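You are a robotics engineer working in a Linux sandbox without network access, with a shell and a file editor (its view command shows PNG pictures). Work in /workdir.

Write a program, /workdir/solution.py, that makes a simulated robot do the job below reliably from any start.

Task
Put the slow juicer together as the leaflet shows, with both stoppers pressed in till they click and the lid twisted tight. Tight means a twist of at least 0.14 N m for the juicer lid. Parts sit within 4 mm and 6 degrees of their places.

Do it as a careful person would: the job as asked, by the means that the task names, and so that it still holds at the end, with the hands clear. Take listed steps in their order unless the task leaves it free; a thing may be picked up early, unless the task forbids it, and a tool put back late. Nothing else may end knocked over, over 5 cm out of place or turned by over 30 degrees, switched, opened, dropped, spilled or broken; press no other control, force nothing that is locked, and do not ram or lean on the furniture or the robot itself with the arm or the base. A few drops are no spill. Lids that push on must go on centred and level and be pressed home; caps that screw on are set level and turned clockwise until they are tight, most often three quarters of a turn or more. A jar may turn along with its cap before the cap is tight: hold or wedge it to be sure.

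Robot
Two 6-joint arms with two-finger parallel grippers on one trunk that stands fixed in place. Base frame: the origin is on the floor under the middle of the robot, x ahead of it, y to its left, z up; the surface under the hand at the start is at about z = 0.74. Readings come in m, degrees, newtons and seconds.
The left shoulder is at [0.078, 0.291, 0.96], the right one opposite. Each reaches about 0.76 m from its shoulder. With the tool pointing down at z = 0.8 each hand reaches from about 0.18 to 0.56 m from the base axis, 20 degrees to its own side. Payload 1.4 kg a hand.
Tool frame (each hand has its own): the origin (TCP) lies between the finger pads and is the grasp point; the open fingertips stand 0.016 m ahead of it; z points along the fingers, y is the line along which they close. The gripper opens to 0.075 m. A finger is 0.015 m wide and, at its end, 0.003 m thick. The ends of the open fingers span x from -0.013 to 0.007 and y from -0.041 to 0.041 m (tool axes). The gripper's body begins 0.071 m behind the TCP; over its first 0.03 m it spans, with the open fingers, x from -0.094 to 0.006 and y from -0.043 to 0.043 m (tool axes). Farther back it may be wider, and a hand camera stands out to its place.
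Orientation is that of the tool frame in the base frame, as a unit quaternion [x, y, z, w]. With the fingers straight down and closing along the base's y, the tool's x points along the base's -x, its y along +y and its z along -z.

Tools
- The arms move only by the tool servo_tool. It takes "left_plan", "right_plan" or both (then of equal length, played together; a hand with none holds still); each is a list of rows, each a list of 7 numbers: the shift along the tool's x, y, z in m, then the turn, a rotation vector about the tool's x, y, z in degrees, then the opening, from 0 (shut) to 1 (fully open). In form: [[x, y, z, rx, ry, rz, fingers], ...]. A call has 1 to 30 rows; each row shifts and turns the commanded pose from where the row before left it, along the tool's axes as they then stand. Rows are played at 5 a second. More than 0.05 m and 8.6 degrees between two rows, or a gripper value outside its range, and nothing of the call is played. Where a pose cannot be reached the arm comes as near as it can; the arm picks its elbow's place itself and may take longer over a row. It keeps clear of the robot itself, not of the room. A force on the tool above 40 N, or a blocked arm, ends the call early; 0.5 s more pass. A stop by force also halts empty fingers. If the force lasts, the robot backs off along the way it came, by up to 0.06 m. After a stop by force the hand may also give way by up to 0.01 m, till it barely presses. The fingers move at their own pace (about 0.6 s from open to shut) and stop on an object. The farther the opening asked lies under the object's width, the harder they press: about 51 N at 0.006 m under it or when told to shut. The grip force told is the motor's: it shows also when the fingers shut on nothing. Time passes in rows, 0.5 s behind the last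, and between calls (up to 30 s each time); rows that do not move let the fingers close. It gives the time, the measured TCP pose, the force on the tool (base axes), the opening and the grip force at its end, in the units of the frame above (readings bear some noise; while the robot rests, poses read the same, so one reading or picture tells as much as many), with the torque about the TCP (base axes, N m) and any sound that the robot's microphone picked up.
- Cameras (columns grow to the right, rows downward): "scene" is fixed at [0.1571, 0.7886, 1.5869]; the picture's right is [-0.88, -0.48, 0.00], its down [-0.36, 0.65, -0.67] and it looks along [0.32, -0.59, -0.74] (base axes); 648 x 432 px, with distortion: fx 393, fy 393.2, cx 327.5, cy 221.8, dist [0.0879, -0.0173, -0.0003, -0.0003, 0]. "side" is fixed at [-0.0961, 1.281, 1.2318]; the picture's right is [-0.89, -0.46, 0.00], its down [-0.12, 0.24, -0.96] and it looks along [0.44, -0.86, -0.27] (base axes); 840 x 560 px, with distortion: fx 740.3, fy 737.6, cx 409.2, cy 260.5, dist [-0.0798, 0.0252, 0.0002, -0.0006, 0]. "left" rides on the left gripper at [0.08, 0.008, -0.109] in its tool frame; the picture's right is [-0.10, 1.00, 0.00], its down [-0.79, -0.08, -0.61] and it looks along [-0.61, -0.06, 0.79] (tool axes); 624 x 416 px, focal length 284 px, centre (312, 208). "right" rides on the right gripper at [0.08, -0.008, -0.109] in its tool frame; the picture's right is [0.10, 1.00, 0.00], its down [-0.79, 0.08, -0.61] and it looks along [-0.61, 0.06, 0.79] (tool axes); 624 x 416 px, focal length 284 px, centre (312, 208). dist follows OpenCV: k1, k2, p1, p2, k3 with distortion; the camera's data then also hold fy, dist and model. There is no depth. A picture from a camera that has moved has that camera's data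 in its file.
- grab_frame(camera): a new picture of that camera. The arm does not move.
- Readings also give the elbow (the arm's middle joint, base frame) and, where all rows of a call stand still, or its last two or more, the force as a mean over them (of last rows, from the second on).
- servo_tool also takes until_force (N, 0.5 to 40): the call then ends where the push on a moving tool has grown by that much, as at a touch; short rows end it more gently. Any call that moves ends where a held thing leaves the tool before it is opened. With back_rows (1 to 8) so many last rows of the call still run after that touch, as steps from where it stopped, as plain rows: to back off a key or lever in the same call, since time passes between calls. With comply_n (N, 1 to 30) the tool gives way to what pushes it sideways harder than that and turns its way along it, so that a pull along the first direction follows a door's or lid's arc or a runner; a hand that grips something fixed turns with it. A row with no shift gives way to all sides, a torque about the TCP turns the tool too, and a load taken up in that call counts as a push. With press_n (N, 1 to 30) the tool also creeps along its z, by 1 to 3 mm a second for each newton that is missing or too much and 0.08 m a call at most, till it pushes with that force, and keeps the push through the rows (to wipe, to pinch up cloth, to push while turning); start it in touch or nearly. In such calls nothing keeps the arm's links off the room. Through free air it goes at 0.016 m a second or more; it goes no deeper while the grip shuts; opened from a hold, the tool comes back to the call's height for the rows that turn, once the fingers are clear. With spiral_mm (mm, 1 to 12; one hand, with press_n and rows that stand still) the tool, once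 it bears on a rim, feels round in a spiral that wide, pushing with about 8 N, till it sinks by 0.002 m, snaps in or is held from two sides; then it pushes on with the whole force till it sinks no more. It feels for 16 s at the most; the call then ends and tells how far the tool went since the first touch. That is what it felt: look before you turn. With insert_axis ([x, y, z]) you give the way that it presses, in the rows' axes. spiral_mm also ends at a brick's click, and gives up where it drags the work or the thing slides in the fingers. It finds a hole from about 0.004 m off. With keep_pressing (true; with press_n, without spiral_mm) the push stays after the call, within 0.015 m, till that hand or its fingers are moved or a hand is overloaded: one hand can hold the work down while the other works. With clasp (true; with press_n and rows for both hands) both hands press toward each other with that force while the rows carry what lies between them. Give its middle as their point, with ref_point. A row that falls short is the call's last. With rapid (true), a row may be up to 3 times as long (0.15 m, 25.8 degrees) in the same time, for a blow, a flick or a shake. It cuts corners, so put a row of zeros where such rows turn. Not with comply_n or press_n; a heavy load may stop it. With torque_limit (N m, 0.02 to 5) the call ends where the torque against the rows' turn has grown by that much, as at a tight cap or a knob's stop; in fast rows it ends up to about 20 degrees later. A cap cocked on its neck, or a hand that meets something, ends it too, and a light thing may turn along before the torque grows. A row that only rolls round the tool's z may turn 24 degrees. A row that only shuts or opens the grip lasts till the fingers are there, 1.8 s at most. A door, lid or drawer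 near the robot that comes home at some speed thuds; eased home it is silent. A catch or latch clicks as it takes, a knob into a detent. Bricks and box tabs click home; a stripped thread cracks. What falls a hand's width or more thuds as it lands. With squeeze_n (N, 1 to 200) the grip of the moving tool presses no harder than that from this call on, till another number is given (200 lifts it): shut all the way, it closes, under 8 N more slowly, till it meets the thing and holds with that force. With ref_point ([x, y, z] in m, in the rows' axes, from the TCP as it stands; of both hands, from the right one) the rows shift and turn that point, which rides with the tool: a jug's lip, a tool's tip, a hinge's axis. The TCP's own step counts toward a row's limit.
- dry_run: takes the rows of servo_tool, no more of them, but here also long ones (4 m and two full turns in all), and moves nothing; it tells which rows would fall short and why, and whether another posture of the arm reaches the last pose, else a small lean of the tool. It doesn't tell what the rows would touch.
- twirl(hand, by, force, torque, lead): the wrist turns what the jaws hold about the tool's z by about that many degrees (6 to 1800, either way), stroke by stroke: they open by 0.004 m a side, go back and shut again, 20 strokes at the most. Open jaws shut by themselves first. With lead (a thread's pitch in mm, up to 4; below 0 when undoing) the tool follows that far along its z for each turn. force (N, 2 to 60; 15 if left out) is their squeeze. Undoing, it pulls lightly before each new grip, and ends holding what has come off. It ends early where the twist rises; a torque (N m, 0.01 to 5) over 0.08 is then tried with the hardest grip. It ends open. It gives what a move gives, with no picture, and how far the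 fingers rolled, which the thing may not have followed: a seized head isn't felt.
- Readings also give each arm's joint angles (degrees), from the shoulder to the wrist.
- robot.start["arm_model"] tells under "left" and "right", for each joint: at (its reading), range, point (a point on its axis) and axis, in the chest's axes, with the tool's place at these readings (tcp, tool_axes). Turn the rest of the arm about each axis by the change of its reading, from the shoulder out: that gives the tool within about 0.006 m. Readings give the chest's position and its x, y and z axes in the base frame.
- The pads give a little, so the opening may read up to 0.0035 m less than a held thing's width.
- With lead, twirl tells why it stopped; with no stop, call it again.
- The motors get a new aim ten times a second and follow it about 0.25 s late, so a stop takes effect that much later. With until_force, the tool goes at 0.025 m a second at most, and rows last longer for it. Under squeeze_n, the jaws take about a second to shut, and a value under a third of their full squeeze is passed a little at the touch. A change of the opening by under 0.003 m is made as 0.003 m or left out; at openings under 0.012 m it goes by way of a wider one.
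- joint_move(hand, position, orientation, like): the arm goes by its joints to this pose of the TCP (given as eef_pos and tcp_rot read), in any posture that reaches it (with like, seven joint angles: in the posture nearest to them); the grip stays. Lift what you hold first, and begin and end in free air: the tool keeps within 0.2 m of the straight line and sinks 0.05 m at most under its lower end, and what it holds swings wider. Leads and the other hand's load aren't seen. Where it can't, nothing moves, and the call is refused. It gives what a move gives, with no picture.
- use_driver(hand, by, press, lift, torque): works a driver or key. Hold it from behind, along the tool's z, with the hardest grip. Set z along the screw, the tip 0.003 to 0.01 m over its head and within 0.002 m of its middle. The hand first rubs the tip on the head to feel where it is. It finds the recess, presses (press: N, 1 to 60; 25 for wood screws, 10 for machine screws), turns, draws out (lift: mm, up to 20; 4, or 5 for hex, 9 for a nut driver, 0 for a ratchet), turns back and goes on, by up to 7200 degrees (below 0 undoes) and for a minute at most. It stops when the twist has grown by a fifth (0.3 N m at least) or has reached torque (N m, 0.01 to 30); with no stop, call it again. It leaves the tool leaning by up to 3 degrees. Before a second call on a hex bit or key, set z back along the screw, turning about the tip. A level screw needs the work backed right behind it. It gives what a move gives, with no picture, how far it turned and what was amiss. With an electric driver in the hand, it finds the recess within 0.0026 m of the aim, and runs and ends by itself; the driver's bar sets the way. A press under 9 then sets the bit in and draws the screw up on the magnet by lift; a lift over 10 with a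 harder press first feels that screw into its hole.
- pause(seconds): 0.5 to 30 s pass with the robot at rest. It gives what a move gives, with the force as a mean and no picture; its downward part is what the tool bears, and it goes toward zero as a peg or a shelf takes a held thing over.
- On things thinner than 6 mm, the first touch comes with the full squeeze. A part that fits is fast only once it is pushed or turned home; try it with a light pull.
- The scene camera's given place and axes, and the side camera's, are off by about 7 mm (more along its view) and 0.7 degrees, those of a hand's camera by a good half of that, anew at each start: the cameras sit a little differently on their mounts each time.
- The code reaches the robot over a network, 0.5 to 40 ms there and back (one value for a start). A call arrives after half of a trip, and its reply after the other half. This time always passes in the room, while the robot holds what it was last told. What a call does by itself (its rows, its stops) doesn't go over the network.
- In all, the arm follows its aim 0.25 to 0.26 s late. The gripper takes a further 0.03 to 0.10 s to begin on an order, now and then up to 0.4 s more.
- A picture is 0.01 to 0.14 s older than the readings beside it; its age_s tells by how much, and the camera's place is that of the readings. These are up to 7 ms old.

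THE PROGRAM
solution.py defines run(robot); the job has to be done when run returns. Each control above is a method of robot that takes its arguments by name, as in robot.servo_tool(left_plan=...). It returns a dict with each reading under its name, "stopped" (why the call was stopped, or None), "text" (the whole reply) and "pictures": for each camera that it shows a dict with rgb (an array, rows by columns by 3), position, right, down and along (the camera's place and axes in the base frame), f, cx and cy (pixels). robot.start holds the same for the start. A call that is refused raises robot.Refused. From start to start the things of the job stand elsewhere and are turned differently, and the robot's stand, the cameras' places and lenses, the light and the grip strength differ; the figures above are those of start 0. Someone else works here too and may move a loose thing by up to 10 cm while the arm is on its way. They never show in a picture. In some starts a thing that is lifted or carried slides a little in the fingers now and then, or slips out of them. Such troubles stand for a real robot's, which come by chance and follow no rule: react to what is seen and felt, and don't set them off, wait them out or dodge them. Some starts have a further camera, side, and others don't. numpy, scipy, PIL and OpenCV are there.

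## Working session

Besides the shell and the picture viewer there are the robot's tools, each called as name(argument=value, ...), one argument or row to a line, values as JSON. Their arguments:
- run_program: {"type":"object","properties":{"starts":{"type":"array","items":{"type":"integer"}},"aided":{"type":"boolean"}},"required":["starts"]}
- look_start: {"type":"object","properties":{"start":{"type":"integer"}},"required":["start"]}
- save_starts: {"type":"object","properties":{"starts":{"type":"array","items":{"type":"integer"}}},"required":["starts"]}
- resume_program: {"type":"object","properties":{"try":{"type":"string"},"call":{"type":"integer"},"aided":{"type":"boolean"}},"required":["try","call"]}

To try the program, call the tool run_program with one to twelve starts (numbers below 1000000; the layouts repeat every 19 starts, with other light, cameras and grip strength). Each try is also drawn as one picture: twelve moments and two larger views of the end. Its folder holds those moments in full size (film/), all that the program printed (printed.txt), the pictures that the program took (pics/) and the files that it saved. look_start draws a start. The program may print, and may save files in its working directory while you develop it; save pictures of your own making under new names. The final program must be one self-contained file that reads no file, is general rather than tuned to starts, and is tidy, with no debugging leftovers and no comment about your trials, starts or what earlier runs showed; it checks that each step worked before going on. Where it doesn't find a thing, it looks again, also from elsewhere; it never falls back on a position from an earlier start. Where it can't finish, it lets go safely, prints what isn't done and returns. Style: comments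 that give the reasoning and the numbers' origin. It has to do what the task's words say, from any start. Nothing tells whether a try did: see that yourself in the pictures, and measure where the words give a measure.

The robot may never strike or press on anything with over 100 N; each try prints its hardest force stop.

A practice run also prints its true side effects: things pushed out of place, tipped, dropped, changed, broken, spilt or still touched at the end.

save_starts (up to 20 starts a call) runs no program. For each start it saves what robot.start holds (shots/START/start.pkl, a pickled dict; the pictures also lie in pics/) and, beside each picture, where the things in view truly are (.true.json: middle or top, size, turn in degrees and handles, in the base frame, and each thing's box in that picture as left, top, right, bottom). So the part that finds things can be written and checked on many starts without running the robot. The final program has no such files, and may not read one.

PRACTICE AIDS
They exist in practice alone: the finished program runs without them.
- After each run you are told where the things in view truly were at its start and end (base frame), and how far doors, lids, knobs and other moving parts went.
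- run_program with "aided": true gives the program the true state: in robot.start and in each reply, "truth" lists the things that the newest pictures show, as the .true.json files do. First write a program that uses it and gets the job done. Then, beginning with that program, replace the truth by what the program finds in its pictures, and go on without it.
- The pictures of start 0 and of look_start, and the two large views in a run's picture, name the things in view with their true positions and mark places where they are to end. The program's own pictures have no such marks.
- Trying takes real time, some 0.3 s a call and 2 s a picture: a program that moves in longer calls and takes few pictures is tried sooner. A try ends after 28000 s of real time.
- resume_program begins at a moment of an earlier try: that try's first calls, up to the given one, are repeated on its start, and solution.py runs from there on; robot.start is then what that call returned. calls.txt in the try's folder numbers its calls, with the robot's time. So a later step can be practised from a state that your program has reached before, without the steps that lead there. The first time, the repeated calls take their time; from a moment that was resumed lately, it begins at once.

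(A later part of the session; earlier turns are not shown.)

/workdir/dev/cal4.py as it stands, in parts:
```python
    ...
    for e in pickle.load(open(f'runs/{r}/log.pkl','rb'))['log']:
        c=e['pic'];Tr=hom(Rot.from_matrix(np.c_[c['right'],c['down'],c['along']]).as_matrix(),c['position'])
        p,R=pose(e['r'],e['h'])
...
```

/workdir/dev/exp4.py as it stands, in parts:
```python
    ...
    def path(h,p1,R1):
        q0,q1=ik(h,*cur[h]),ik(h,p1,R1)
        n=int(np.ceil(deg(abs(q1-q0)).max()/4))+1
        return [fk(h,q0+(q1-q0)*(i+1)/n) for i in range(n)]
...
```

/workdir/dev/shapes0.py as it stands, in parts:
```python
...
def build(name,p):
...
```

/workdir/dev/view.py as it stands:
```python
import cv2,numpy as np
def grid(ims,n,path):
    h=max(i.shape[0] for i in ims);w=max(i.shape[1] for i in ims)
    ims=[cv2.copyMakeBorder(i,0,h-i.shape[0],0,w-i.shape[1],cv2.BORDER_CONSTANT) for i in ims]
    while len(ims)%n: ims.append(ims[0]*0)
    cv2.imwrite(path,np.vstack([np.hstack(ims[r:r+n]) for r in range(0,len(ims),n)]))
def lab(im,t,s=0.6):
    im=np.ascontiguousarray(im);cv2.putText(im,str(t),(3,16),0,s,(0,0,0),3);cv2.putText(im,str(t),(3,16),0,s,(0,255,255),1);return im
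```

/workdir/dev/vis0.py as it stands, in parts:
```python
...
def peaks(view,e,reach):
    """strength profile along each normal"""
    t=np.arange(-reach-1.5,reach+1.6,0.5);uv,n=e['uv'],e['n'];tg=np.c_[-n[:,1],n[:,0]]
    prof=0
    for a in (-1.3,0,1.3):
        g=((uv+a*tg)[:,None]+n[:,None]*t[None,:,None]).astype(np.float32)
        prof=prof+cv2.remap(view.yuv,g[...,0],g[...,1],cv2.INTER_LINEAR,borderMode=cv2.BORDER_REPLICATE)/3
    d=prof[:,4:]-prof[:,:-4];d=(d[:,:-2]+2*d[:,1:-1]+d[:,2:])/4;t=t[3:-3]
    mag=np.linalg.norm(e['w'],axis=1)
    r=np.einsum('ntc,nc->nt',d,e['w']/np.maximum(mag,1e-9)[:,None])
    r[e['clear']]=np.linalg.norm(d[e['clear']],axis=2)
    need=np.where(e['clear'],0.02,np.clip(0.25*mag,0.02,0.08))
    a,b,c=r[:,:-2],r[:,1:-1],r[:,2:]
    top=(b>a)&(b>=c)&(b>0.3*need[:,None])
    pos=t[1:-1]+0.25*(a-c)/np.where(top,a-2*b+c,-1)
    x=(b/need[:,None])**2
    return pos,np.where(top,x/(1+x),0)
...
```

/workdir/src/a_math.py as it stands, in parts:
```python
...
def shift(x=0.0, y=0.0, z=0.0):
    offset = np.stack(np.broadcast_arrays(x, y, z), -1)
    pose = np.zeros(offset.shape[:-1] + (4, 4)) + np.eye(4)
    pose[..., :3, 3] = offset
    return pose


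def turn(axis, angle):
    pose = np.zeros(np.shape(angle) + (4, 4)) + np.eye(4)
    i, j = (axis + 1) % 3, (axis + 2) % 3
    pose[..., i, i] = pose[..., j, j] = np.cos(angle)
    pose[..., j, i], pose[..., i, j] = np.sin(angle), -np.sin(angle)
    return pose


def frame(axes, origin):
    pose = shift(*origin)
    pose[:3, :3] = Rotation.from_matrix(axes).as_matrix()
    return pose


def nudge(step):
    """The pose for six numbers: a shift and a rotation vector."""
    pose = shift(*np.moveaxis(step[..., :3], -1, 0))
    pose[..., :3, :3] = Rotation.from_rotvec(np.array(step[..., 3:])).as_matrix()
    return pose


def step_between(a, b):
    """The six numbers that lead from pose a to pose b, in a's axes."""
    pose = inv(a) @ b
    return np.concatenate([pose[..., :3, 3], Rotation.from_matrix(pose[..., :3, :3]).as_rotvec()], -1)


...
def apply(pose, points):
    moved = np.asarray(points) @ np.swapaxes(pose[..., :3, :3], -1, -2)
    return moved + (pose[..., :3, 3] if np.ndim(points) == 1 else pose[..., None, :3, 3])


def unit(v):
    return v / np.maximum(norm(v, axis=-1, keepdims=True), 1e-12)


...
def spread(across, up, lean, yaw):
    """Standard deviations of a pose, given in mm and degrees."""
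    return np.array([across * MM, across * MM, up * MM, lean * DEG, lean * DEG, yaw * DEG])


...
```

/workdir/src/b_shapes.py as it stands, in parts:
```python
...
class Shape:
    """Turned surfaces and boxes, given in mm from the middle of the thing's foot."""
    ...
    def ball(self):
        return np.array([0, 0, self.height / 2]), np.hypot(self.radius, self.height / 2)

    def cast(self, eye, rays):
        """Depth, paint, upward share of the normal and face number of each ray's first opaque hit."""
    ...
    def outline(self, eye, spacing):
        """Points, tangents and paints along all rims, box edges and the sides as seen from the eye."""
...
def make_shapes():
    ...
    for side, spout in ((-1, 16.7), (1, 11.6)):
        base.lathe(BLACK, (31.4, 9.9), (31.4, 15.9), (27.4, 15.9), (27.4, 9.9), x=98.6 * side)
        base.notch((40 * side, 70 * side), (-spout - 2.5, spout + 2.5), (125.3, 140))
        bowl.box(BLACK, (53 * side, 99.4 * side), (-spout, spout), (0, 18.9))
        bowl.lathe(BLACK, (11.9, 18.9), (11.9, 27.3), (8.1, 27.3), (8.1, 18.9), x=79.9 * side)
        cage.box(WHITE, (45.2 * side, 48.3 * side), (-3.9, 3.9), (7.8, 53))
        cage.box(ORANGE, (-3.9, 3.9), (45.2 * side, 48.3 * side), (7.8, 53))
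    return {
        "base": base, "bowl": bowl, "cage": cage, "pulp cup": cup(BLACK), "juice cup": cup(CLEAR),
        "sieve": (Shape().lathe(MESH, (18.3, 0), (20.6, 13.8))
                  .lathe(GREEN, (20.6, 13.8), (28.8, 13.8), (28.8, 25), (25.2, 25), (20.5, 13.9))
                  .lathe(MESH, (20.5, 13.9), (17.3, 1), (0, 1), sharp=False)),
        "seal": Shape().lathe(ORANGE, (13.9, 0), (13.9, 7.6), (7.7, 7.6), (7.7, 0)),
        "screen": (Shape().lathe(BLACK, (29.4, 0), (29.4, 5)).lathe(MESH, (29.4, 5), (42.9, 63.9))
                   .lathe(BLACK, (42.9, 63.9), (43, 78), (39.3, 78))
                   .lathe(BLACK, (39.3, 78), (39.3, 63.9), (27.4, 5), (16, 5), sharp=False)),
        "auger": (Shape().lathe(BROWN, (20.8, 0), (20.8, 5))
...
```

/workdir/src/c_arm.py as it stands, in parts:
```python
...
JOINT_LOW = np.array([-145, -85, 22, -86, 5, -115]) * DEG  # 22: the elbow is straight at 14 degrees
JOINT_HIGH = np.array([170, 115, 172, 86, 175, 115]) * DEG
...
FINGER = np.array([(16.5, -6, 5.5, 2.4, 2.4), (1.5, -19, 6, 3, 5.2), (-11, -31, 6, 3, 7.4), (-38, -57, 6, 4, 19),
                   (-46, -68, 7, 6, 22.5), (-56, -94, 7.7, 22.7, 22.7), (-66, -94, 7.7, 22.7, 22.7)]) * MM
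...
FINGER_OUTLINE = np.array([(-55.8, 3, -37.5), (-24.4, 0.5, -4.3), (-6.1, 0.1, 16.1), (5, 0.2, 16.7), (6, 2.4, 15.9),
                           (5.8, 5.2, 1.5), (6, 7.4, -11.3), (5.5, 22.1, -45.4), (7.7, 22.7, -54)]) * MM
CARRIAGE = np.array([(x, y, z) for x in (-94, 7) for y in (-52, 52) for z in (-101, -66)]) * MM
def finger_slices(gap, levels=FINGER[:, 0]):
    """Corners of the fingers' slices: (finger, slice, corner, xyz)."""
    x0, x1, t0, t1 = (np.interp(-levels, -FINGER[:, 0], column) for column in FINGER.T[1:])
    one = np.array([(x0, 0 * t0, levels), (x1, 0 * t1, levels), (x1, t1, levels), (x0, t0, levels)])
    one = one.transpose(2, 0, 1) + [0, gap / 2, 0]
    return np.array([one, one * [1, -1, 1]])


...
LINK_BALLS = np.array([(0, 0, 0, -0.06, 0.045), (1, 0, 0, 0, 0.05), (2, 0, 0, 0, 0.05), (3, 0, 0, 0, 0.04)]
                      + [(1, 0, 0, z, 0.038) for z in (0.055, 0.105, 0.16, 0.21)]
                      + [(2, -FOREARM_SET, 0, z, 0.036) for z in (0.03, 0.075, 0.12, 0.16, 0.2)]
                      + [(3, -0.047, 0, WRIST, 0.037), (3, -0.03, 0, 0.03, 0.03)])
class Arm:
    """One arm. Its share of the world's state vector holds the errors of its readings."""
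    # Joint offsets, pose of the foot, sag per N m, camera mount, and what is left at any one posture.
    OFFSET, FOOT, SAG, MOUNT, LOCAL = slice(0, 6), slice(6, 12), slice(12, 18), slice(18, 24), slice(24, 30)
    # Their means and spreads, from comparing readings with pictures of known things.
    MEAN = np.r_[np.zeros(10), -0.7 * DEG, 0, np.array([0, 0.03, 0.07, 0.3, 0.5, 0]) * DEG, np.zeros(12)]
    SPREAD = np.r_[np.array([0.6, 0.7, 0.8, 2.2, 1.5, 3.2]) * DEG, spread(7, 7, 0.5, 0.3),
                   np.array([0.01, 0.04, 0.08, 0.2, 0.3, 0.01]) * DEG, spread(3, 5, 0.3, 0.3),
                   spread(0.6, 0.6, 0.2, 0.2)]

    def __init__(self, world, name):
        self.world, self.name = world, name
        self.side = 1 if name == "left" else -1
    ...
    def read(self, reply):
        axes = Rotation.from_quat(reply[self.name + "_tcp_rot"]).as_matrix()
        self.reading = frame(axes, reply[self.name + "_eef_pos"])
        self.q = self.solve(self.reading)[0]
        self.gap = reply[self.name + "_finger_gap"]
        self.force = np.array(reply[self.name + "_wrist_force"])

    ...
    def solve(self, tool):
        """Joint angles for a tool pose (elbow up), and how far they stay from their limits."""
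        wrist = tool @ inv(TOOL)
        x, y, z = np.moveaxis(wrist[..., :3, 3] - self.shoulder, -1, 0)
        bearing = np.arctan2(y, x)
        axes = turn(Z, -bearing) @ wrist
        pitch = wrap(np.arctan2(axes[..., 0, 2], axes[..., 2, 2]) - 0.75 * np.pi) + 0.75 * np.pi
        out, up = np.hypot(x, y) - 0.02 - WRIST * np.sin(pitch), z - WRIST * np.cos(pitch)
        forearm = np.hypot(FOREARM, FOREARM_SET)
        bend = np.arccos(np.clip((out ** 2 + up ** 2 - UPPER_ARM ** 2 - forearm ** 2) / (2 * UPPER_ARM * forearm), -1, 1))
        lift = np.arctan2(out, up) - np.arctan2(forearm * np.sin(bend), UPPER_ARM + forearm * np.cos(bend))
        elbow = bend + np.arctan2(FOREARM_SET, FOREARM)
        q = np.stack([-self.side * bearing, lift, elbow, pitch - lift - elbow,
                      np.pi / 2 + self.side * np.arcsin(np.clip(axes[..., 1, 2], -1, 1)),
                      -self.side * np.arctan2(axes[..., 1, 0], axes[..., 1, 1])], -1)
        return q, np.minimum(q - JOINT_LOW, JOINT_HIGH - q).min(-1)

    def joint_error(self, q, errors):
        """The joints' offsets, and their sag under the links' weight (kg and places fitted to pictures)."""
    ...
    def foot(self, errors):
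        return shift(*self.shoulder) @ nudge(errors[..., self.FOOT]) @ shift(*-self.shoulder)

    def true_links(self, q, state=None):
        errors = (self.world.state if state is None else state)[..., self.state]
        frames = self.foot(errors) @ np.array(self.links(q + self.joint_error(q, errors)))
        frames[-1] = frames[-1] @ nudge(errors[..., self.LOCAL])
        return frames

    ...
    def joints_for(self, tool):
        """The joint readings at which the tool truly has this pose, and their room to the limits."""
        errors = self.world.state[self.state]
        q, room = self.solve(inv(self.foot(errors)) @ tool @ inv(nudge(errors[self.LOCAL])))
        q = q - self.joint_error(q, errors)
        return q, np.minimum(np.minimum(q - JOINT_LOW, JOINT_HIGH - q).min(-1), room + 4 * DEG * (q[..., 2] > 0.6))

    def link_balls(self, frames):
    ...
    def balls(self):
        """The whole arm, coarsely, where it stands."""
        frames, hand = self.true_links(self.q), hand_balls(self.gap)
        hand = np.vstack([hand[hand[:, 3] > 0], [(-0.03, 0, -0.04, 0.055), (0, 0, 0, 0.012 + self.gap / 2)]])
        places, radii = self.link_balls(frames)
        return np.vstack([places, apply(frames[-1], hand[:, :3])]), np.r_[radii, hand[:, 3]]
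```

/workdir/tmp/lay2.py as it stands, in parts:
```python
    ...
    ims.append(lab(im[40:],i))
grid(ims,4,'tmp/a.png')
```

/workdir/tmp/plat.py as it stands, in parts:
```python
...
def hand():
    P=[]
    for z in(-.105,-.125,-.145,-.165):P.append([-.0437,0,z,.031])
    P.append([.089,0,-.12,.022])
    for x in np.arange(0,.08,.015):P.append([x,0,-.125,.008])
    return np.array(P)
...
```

```bash
cd /workdir/src && python3 - <<'E'
s=open('c_arm.py').read()
s=s.replace("""        q, room = self.solve(inv(self.foot(errors)) @ tool @ inv(nudge(errors[self.LOCAL])))
        q = q - self.joint_error(q, errors)
        return q, np.minimum(np.minimum(q - JOINT_LOW, JOINT_HIGH - q).min(-1), room + 4 * DEG * (q[..., 2] > 0.6))
""","""        q = self.solve(inv(self.foot(errors)) @ tool @ inv(nudge(errors[self.LOCAL])))
        q = q - self.joint_error(q, errors)
        return q, np.minimum(q - JOINT_LOW, JOINT_HIGH - q).min(-1)
""")
s=s.replace('''        """Joint angles for a tool pose (elbow up), and how far they stay from their limits."""''','''        """Joint angles for a tool pose, elbow up. Out of reach, the elbow comes out straight."""''')
s=s.replace("""        q = np.stack([-self.side * bearing, lift, elbow, pitch - lift - elbow,
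                      np.pi / 2 + self.side * np.arcsin(np.clip(axes[..., 1, 2], -1, 1)),
                      -self.side * np.arctan2(axes[..., 1, 0], axes[..., 1, 1])], -1)
        return q, np.minimum(q - JOINT_LOW, JOINT_HIGH - q).min(-1)
""","""        return np.stack([-self.side * bearing, lift, elbow, pitch - lift - elbow,
                         np.pi / 2 + self.side * np.arcsin(np.clip(axes[..., 1, 2], -1, 1)),
                         -self.side * np.arctan2(axes[..., 1, 0], axes[..., 1, 1])], -1)
""")
s=s.replace("self.solve(self.reading)[0]","self.solve(self.reading)")
open('c_arm.py','w').write(s)
E
cat > d_vision.py <<'E'

# ---------------------------------------------------------------------------
# Pictures, and fitting a shape's edges to them.
# ---------------------------------------------------------------------------

class View:
    """A picture without distortion, in opponent colours, with the robot masked out."""

    def __init__(self, picture):
        rgb, self.f = picture["rgb"], picture["f"]
        if "dist" in picture:
            lens, ideal = (np.array([[self.f, 0, picture["cx"]], [0, fy, picture["cy"]], [0, 0, 1]])
                           for fy in (picture["fy"], self.f))
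            rgb = cv2.undistort(rgb, lens, np.array(picture["dist"]), None, ideal)
        self.centre = np.array([picture["cx"], picture["cy"]]) - 0.5  # pixel centres are whole numbers here
        self.given = frame(np.c_[picture["right"], picture["down"], picture["along"]], picture["position"])
        # Table, walls and floor are grey and fill the brighter half: they set white balance and exposure.
        sample = rgb[::4, ::4].reshape(-1, 3).astype(float)
        grey = np.median(sample[sample.sum(1) > np.percentile(sample.sum(1), 45)], 0)
        self.colour = cv2.transform((rgb * (0.55 / grey)).astype(np.float32), OPPONENT)
        self.covered = (rgb.max(2) == 0).astype(np.uint8) if "dist" in picture else np.zeros(rgb.shape[:2], np.uint8)
        self.own_hand = np.zeros_like(self.covered)
        self.to_tool = np.eye(4)
        self.slopes = {}

    def pixels(self, points):
        return points[..., :2] / np.maximum(points[..., 2:], 1e-3) * self.f + self.centre

    def at(self, image, pixels, outside=0):
        grid = pixels.astype(np.float32).reshape(len(pixels), -1, 2)
        values = cv2.remap(image, grid, None, cv2.INTER_LINEAR, borderValue=outside)
        return values.reshape(pixels.shape[:-1] + image.shape[2:])

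    def cover_balls(self, places, radii):
        for place, radius in zip(places, radii):
            if place[2] > 1.5 * radius:
                size = radius * self.f * norm(place) / place[2] ** 2 + 3
                cv2.circle(self.covered, tuple(self.pixels(place).astype(int).tolist()), int(size), 1, -1)

    def cover_hand(self, mount, gap):
        """Draws the camera's own hand. All of it lies at x below 8 mm in tool axes."""
        self.to_tool = mount
        pieces = [finger[i:i + 2].reshape(-1, 3) for finger in finger_slices(gap) for i in range(len(FINGER) - 1)]
        for corners in pieces + [CARRIAGE]:
            hull = cv2.convexHull(np.round(self.pixels(apply(inv(mount), corners))).astype(np.int32))
            cv2.fillConvexPoly(self.own_hand, hull, 1)
        self.near_hand = cv2.dilate(self.own_hand, np.ones((9, 9), np.uint8))

    def shows(self, points):
        """Whether points in camera axes are in the picture and not behind the robot."""
        pixels = self.pixels(points)
        inside = np.all((pixels > 3) & (pixels < np.array(self.covered.shape[::-1]) - 4), -1) & (points[:, 2] > 0.03)
        u, v = np.round(pixels[inside]).astype(int).T
        hidden = self.covered[v, u] > 0
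        if self.own_hand.any():
            hidden |= (self.near_hand[v, u] > 0) & (apply(self.to_tool, points[inside])[:, X] < 8 * MM)
        inside[inside] = ~hidden
        return inside

    def slope(self, blur):
        """The picture's gradient to the right and downward."""
        if blur not in self.slopes:
            smooth = cv2.GaussianBlur(self.colour, (0, 0), blur)
            self.slopes[blur] = [cv2.Sobel(smooth, -1, i, 1 - i, scale=blur / 8) for i in (1, 0)]
        return self.slopes[blur]


def cast_scene(scene, rays):
    """Like Shape.cast, for (shape, pose in camera axes) pairs; the last column tells which was hit."""
    hits = np.tile([np.inf, GREY, 0, -1, -1], (len(rays), 1))
    for k, (shape, pose) in enumerate(scene):
        middle, radius = shape.ball()
        middle = apply(pose, middle)
        i = np.flatnonzero(middle @ middle - (rays @ middle) ** 2 < radius ** 2)
        if len(i):
            own = shape.cast(inv(pose)[:3, 3], rays[i] @ pose[:3, :3])
            nearer = own[:, 0] < hits[i, 0]
            hits[i[nearer], :4], hits[i[nearer], 4] = own[nearer], k
    return hits


class Edges:
    """Points on a thing's edges, with the direction and the colour step that the picture should show."""

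    def __init__(self, view, pose, points, tangents, steps, weights):
        self.view, self.pose, self.points, self.steps, self.weights = view, pose, points, steps, weights
        seen = apply(pose, points)
        self.pixels = view.pixels(seen)
        along = unit(view.pixels(apply(pose, points + 1e-4 * tangents)) - self.pixels)
        self.normals = np.c_[-along[:, 1], along[:, 0]]
        # How far each point moves across its edge, in pixels, for a step of the thing in its own axes.
        rate = np.c_[self.normals, -(self.normals * seen[:, :2]).sum(1) / seen[:, 2]] * view.f / seen[:, 2:]
        rate = rate @ pose[:3, :3]
        self.rates = np.c_[rate, np.cross(points, rate)]
        size = norm(steps, axis=1)
        self.clear = size == 0  # an edge of clear plastic may be lighter or darker than what is behind it
        self.needed = np.clip(0.25 * size, 0.02, 0.08)

    @classmethod
    def of_shape(cls, view, shape, pose, others, spacing=4):
        eye = inv(pose)[:3, 3]
        points, tangents, paints = shape.outline(eye, spacing * max(norm(eye - shape.ball()[0]), 0.1) / view.f)
        keep = view.shows(apply(pose, points))
        points, tangents, clear = points[keep], tangents[keep], paints[keep] == CLEAR
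        seen = apply(pose, points)
        depth = norm(seen, axis=1)
        across = np.cross(seen / depth[:, None], tangents @ pose[:3, :3].T)
        # A ray just to each side of a point tells whether it is in sight, and which paints meet there.
        offset = unit(across) * (0.8 * depth / view.f)[:, None]
        a, b = np.split(cast_scene([(shape, pose)] + others, unit(np.vstack([seen + offset, seen - offset]))), 2)
        near, far = np.minimum(a[:, 0], b[:, 0]), np.maximum(a[:, 0], b[:, 0])
        own = np.where(a[:, 0] < b[:, 0], a[:, 4], b[:, 4]) == 0
        divides = np.any(a[:, 3:] != b[:, 3:], 1) | (far > near + 4 * MM)
        keep = np.where(clear, near > depth - 3 * MM, own & divides & (abs(near - depth) < 15 * MM))
        keep &= (far > depth - 3 * MM) & (norm(across, axis=1) > 0.3)
        keep &= (near > depth - 5 * MM) | (abs(tangents[:, Z]) > 0.1)
        if len(points):
            before_hand = view.at(view.own_hand, view.pixels(seen)) > 0
            for hit in a, b:
                hit[before_hand & (hit[:, 0] > depth + 0.03), 1:3] = BLACK, 0
        # The light comes from above. Where colours differ, brightness counts for less, as it varies more.
        lit = [PAINT[hit[:, 1].astype(int)] * np.where(hit[:, 1] == GREY, 1, 0.8 + 0.3 * hit[:, 2])[:, None]
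               for hit in (a, b)]
        steps = lit[0] - lit[1]
        steps[:, 0] *= np.where(norm(steps[:, 1:], axis=1) > 0.1, 0.4, 1)
        steps[clear] = 0
        keep &= clear | (norm(steps, axis=1) > 0.02)
        weights = np.where(clear | (a[:, 1] == b[:, 1]), 0.3, 1)
        return cls(view, pose, points[keep], tangents[keep], steps[keep], weights[keep])

    @classmethod
    def of_fingers(cls, view, pose, gap):
        shares = (np.arange(5)[:, None, None] + 0.5) / 5
        tangents = np.diff(FINGER_OUTLINE, axis=0)
        points = (FINGER_OUTLINE[:-1] + shares * tangents + [0, gap / 2, 0]).reshape(-1, 3)
        tangents = np.tile(unit(tangents), (5, 1))
        points, tangents = np.vstack([points, points * [1, -1, 1]]), np.vstack([tangents, tangents * [-1, 1, -1]])
        return cls(view, pose, points, tangents, np.tile([-0.3, 0, 0], (len(points), 1)), np.ones(len(points)))

    def agreement(self, change):
        """How much a colour change, of shape (points, any, 3), is like the expected step."""
        return np.where(self.clear[:, None], norm(change, axis=2), np.einsum("ntc,nc->nt", change, unit(self.steps)))

    def scores(self, poses, blur):
        """How well the edges fall on the picture's at each of these poses."""
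        pixels = self.view.pixels(apply(poses, self.points)).swapaxes(0, 1)
        right, down = (self.view.at(slope, pixels) for slope in self.view.slope(blur))
        change = right * self.normals[:, 0, None, None] + down * self.normals[:, 1, None, None]
        strength = self.agreement(change) / (0.7 * self.needed[:, None])
        return self.weights @ (strength / (1 + abs(strength))) / self.weights.sum()

    def probe(self, reach):
        """Finds the picture's edges along each normal: their offsets, and strengths from 0 to 1."""
        t = np.arange(-reach - 1.5, reach + 1.6, 0.5)
        line = self.pixels[:, None] + self.normals[:, None] * t[:, None]
        along = self.normals[:, None, ::-1] * [-1, 1]
        profile = sum(self.view.at(self.view.colour, line + k * along) for k in (-1.3, 0, 1.3)) / 3
        change = profile[:, 4:] - profile[:, :-4]
        step = self.agreement((change[:, :-2] + 2 * change[:, 1:-1] + change[:, 2:]) / 4) / self.needed[:, None]
        a, b, c = step[:, :-2], step[:, 1:-1], step[:, 2:]
        peak = (b > a) & (b >= c) & (b > 0.3)
        self.offsets = t[4:-4] + 0.25 * (a - c) / np.where(peak, a - 2 * b + c, -1)
        self.strengths = np.where(peak, b * b / (1 + b * b), 0)

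    def match(self, step, sigma):
        """For the thing moved by a step: the offset of the likeliest edge at each point, and its credit."""
        credit = self.strengths * np.exp(-0.5 * ((self.offsets - (self.rates @ step)[:, None]) / sigma) ** 2)
        best = np.arange(len(credit)), credit.argmax(1)
        return self.offsets[best], credit[best]


class Fit:
    """A thing's pose in camera axes, fitted to one picture, starting from a pose with a covariance."""
    FEWEST = 12  # edge points

    def __init__(self, edges_at, pose, covariance):
        self.pose, self.quality, self.support = pose, 0.0, 0.0
        edges = edges_at(pose, 6)
        self.in_sight = len(edges.points) >= self.FEWEST
        if not self.in_sight:
            return
        self.search(edges, covariance)
        prior = inv(covariance)
        for sigma in 2.5, 1.5, 1.0:
            edges = edges_at(self.pose, 4)
            if len(edges.points) < self.FEWEST:
                return
            edges.probe(int(2 * sigma) + 1)
            back, step = step_between(self.pose, pose), np.zeros(6)
            for _ in range(3):
                offsets, credit = edges.match(step, sigma)
                # Neighbouring points err alike, so each counts as good to about 1.5 pixels only.
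                weighted = edges.rates.T * credit * edges.weights / 2
                information, pull = weighted @ edges.rates, weighted @ offsets
                step = np.linalg.solve(information + prior, pull + prior @ back)
            self.pose = self.pose @ nudge(step)
        self.edges, self.credit = edges, edges.match(step, 1.0)[1]
        self.support = edges.weights.sum()
        self.quality = self.credit @ edges.weights / self.support
        # What the picture alone says, as a step from the fitted pose, with the shapes' own errors added.
        self.noise = inv(information + np.diag(spread(100, 100, 60, 60) ** -2))
        self.step = self.noise @ (pull - information @ step)
        sight = 0.004 * (inv(self.pose)[:3, 3])
        self.noise += np.diag(spread(0.3, 0.3, 0.4, 0.4) ** 2)
        self.noise[:3, :3] += np.outer(sight, sight)

    def search(self, edges, covariance):
        """Where the edges may be several pixels off, tries random poses and closes in on the best."""
        random, origin, best = np.random.default_rng(0), self.pose, np.zeros(6)
        root = np.linalg.cholesky(covariance)
        doubt, scale = np.sqrt(np.mean(np.sum((edges.rates @ root) ** 2, 1))), 1.0
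        while doubt * scale > 1.5:
            steps = best + scale * random.normal(size=(800 if scale == 1 else 300, 6)) @ root.T
            steps[0] = best
            scores = edges.scores(origin @ nudge(steps), 4 if doubt * scale > 12 else 2 if doubt * scale > 4 else 1.3)
            best = steps[np.argmax(scores - 0.004 * np.sum((steps @ inv(root).T) ** 2, 1))]
            scale *= 0.55
        self.pose = origin @ nudge(best)

E
cat > e_world.py <<'E'

# ---------------------------------------------------------------------------
# What is known: one Kalman filter over the errors of arms and cameras and the poses of all parts.
# ---------------------------------------------------------------------------

STANDING = spread(1, 0.15, 0.15, 1)  # doubt about a part that stands on the table


class Part:
    """A thing whose pose is reckoned from the table, from the hand that holds it, or from the base."""

    def __init__(self, world, name):
        self.world, self.name = world, name
        self.shape = SHAPES["stopper" if "stopper" in name else name]
        self.state = world.enlarge(np.zeros(6), STANDING)
        self.known, self.parent, self.rest, self.play = False, None, np.eye(4), STANDING
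        self.misses = 0

    def pose(self, state=None):
        own = self.rest @ nudge((self.world.state if state is None else state)[..., self.state])
        return own if self.parent is None else self.parent.pose(state) @ own

    def put(self, pose, doubt, parent=None, play=None):
        """Starts afresh from this pose. Play is how far the part may have shifted between two looks."""
        self.known, self.parent, self.misses = True, parent, 0
        self.rest = pose if parent is None else inv(parent.pose()) @ pose
        self.play = doubt if play is None else play
        self.world.forget(self.state, 0, doubt)
        self.world.state[self.state] = 0


class World:
    GOOD = 0.4  # share of a shape's edges that a picture has to confirm

    def __init__(self, robot):
        self.robot, self.state, self.covariance = robot, np.zeros(0), np.zeros((0, 0))
        self.arms = [Arm(self, "left"), Arm(self, "right")]
        self.room_cameras = {name: self.enlarge(np.zeros(6), spread(7, 12, 0.7, 0.7))
                             for name in ("scene", "side") if name in robot.start["pictures"]}
        self.parts = {name: Part(self, name) for name in ["base", *SEATS]}
        self.base = self.parts["base"]
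        self.fixtures = [(SHAPES["stand"], shift(z=TABLE))]

    def enlarge(self, mean, doubt):
        start = len(self.state)
        self.state = np.r_[self.state, mean]
        self.covariance = np.pad(self.covariance, (0, len(mean)))
        self.covariance[start:, start:] = np.diag(doubt ** 2)
        return np.arange(start, len(self.state))

    def forget(self, indices, keep, doubt):
        """Scales what is known about these states and adds new doubt."""
        self.covariance[indices] *= keep
        self.covariance[:, indices] *= keep
        self.covariance[indices, indices] += doubt ** 2

    def follow(self, arm, q):
        """An arm's local error fades as its joints move; 10 degrees is a guess at how fast."""
        keep, local = np.exp(-norm(q - arm.q_seen) / (10 * DEG)), arm.state[Arm.LOCAL]
        self.state[local] *= keep
        self.forget(local, keep, Arm.SPREAD[Arm.LOCAL] * np.sqrt(1 - keep ** 2))
        arm.q_seen = q

    def known_parts(self):
        return [part for part in self.parts.values() if part.known]

    def view(self, camera, picture=None):
        view = View(picture or self.robot.grab_frame(camera=camera)["pictures"][camera])
        view.name, view.arm = camera, next((arm for arm in self.arms if arm.name == camera), None)
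        if view.arm:
            view.q, view.gap = view.arm.q, view.arm.gap
            view.cover_hand(view.arm.mount @ nudge(self.state[view.arm.state[Arm.MOUNT]]), view.gap)
        for arm in self.arms:
            places, radii = arm.balls()
            count = len(LINK_BALLS) if arm is view.arm else len(radii)
            view.cover_balls(apply(inv(self.camera(view)), places[:count]), radii[:count])
        return view

    def camera(self, view, state=None):
        state = self.state if state is None else state
        if view.arm is None:
            return view.given @ nudge(state[..., self.room_cameras[view.name]])
        return view.arm.true_links(view.q, state)[-1] @ view.arm.mount @ nudge(state[..., view.arm.state[Arm.MOUNT]])

    def linearise(self, pose_for):
        """A pose that depends on the state, and its step per change of the state."""
        poses = pose_for(self.state + 1e-6 * np.eye(len(self.state) + 1, len(self.state), -1))
        return poses[0], step_between(poses[0], poses[1:]).T / 1e-6

    def absorb(self, pose_for, fit, gate=np.inf):
        """Kalman update with a fitted pose, twice over as the first errors are large. False if it jars."""
        before = self.state
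        for _ in range(2):
            pose, rates = self.linearise(pose_for)
            surprise = step_between(pose, fit.pose) + fit.step + rates @ (self.state - before)
            weight = inv(rates @ self.covariance @ rates.T + fit.noise)
            fit.jar = surprise @ weight @ surprise
            if fit.jar > gate:
                self.state = before
                return False
            gain = self.covariance @ rates.T @ weight
            self.state = before + gain @ surprise
        self.covariance -= gain @ rates @ self.covariance
        self.covariance = (self.covariance + self.covariance.T) / 2
        return True

    def scene(self, view, without=None):
        to_camera = inv(self.camera(view))
        things = self.fixtures + [(part.shape, part.pose()) for part in self.known_parts() if part is not without]
        return [(shape, to_camera @ pose) for shape, pose in things]

    def fit_fingers(self, view):
        def pose_for(state):
            return inv(view.arm.mount @ nudge(state[..., view.arm.state[Arm.MOUNT]]))

        pose, rates = self.linearise(pose_for)
        fit = Fit(lambda at, _: Edges.of_fingers(view, at, view.gap), pose, rates @ self.covariance @ rates.T)
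        if fit.quality > self.GOOD:
            self.absorb(pose_for, fit, 30)
        return fit

    def fit_part(self, view, part, loose):
        """Looks for a part near where it is thought to be; a loose one may have shifted by its play."""
        def pose_for(state):
            return inv(self.camera(view, state)) @ part.pose(state)

        others = self.scene(view, part)
        pose, rates = self.linearise(pose_for)
        doubt = rates @ self.covariance @ rates.T + np.diag((spread(0.3, 0.3, 0.3, 0.3) + loose * part.play) ** 2)
        fit = Fit(lambda at, spacing: Edges.of_shape(view, part.shape, at, others, spacing), pose, doubt)
        fit.good = fit.quality > self.GOOD
        if fit.good and not self.absorb(pose_for, fit, 25):
            fit.good = loose
            if loose:
                self.forget(part.state, 1, part.play)
                fit.good = self.absorb(pose_for, fit, 40)
        if fit.in_sight:
            part.misses = 0 if fit.good else part.misses + 1
        return fit

    def study(self, view, loose=()):
        """Updates everything from one picture. The landmarks go first, the largest of them ahead."""
        if view.arm:
            self.follow(view.arm, view.q)
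        to_camera, fits = inv(self.camera(view)), {}

        def size(part):
            middle, radius = part.shape.ball()
            middle = apply(to_camera @ part.pose(), middle)
            off_axis = np.arccos(unit(middle)[Z]) - np.arcsin(min(radius / norm(middle), 1))
            return radius / norm(middle) * (off_axis < 50 * DEG) * (0.3 if part.name in FAINT else 1)

        for part in sorted(self.known_parts(), key=lambda part: (part in loose, -size(part))):
            if part in loose or size(part) > 0.02:
                fits[part] = self.fit_part(view, part, part in loose)
        return fits


FAINT = ("juice cup", "bowl")
# Where each part ends, in mm in the base's axes, in the leaflet's order.
SEATS = {"pulp cup": (-98.6, 10), "juice cup": (98.6, 10), "sieve": (98.6, 81.2), "bowl": (0, 125), "seal": (0, 128),
         "cage": (0, 128), "screen": (0, 128), "auger": (0, 136), "pulp stopper": (-79.9, 146),
         "juice stopper": (79.9, 146), "lid": (0, 173), "hopper": (0, 265), "pusher": (0, 229)}

E
cat > /workdir/dev/build.py <<'E'
import sys,glob
def source(tail=None):
    s=''.join(open(f).read() for f in sorted(glob.glob('/workdir/src/?_*.py')))
    for t in (tail or []): s+='\n'+open(f'/workdir/dev/{t}.py').read()
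    return s
def load(*tail):
    import types
    open('/workdir/tmp/sol.py','w').write(source(tail));sys.path.insert(0,'/workdir/tmp');import sol;return sol
if __name__=='__main__':
    open('/workdir/solution.py','w').write(source(sys.argv[1:]).rstrip()+'\n');print(len(source(sys.argv[1:]).splitlines()),'lines')
E
cat > /workdir/dev/aid.py <<'E'
NAMES={'juicer base':'base','juice cup':'juice cup','pulp cup':'pulp cup','cup sieve':'sieve','juicer bowl':'bowl','shaft seal':'seal','wiper cage':'cage','juicing screen':'screen','auger':'auger','hopper':'hopper','pusher':'pusher','juicer lid':'lid'}
np.set_printoptions(precision=1,suppress=True,linewidth=220)
def true_poses(truth):
    out={};st=['pulp stopper','juice stopper']
    for t in truth:
        n=st.pop(0) if t['name']=='spout stopper' else NAMES.get(t['name'])
        if n: out[n]=shift(t['centre'][0],t['centre'][1],t['foot_top_z'][0])@turn(Z,t['yaw']*DEG)
    return out
def draw_fits(rgb,fits,z=1.5):
    im=cv2.resize(rgb[:,:,::-1],None,fx=z,fy=z,interpolation=cv2.INTER_CUBIC)
    for f in fits:
        if not hasattr(f,'edges'): continue
        uv=f.edges.view.pixels(apply(f.pose,f.edges.points))
        for u,c,w in zip(uv,f.credit,f.edges.weights):
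            cv2.circle(im,tuple(np.round(((u+.5)*z-.5)*4).astype(int).tolist()),3,(0,0,255) if c<.25 else (0,255,0) if w==1 else (255,255,0),-1,cv2.LINE_AA,2)
        cv2.putText(im,'%.2f'%f.quality,tuple((uv.mean(0)*z).astype(int).tolist()),0,.5,(0,255,255) if getattr(f,'good',1) else (255,0,255),1)
    return im
E
cat > /workdir/dev/t2.py <<'E'
import sys,pickle,time;sys.path.insert(0,'dev')
import build;S=build.load('aid');globals().update(vars(S))
from view import *
d=pickle.load(open(f'runs/{sys.argv[1]}/log.pkl','rb'))
class R: start=d['start']
W=World(R)
for n,T in true_poses(d['log'][0]['truth']).items(): W.parts[n].put(T,spread(3,.15,.15,2),play=spread(3,.2,.2,3))
ims=[];t0=time.time();Q={}
def do(v,rgb,tag):
    f=W.study(v)
    for p,x in f.items():
        if x.in_sight: Q.setdefault(p.name,[]).append((x.quality,getattr(x,'jar',0),x.good))
    ims.append(lab(draw_fits(rgb,f.values(),1),tag));return f
for h in('left','right'):
    v=W.view(h,R.start['pictures'][h]);ff=W.fit_fingers(v);print(h,ff.quality,W.state[v.arm.state[Arm.MOUNT]]*1000)
    do(v,R.start['pictures'][h]['rgb'],h)
for i,e in enumerate(d['log']):
    for a in W.arms: a.read(e['r'])
    v=W.view(e['h'],e['pic']);do(v,e['pic']['rgb'],i)
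print('time',(time.time()-t0)/len(ims))
tr=true_poses(e['truth'])
for n,T in tr.items():
    q=np.array(Q[n]);print('%14s'%n,(W.parts[n].pose()[:3,3]-T[:3,3])*1000,'n',len(q),'q',(np.percentile(q[:,0],[5,25,50,90])*100).astype(int),'jar',np.percentile(q[:,1],[50,90,100]),'good %.2f'%q[:,2].mean())
grid([ims[i] for i in eval(sys.argv[2])],3,'tmp/a.png')
E
cd /workdir; python3 dev/t2.py 006_start2 "[0,1,2,5,8,11,30,35,40]"
```

```text
left 0.8280727001190431 [ 1.2  1.7 -1.5 -0.3 -0.4 -3.1]
right 0.8136674625368998 [-0.1  0.5  7.4 -0.8  0.2  0.7]
time 0.14472996670266855
          base [-0.2  0.9  0.4] n 37 q [51 55 59 68] jar [1.8 3.8 8. ] good 1.00
     juice cup [-0.5 -0.7  0.1] n 16 q [48 51 58 68] jar [0.4 0.5 0.9] good 1.00
      pulp cup [-0.5  0.7 -0. ] n 14 q [48 56 63 79] jar [1.  3.3 4.6] good 1.00
         sieve [ 0.2 -0.4 -0.2] n 25 q [62 67 69 75] jar [0.6 1.8 3. ] good 1.00
          bowl [ 0.3  1.8 -0.1] n 23 q [36 56 65 73] jar [0.7 1.2 3. ] good 0.91
          seal [-0.2 -0.2  0. ] n 13 q [64 67 70 78] jar [1.3 2.2 2.4] good 1.00
          cage [-0.8  1.6 -0. ] n 20 q [36 52 60 74] jar [0.9 2.1 2.4] good 0.90
        screen [-1.1  1.3 -0. ] n 10 q [78 83 84 88] jar [0.8 1.2 2.9] good 1.00
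         auger [-0.4  0.  -0. ] n 8 q [45 51 71 81] jar [0.6 1.3 1.6] good 1.00
        hopper [ 0.1 -0.9 -0.1] n 21 q [50 66 71 78] jar [0.7 1.3 1.9] good 0.95
        pusher [ 1.2 -1.1  0. ] n 14 q [60 67 71 74] jar [2.2 2.8 4.9] good 1.00
  pulp stopper [ 0.  -1.6 -0. ] n 13 q [35 62 79 81] jar [0.7 0.9 1. ] good 0.92
 juice stopper [-0.3 -1.2  0. ] n 9 q [61 67 79 82] jar [1.1 1.5 2. ] good 1.00
           lid [ 0.1 -0.7 -0. ] n 31 q [36 40 45 57] jar [0.6 2.2 4.3] good 0.77
```

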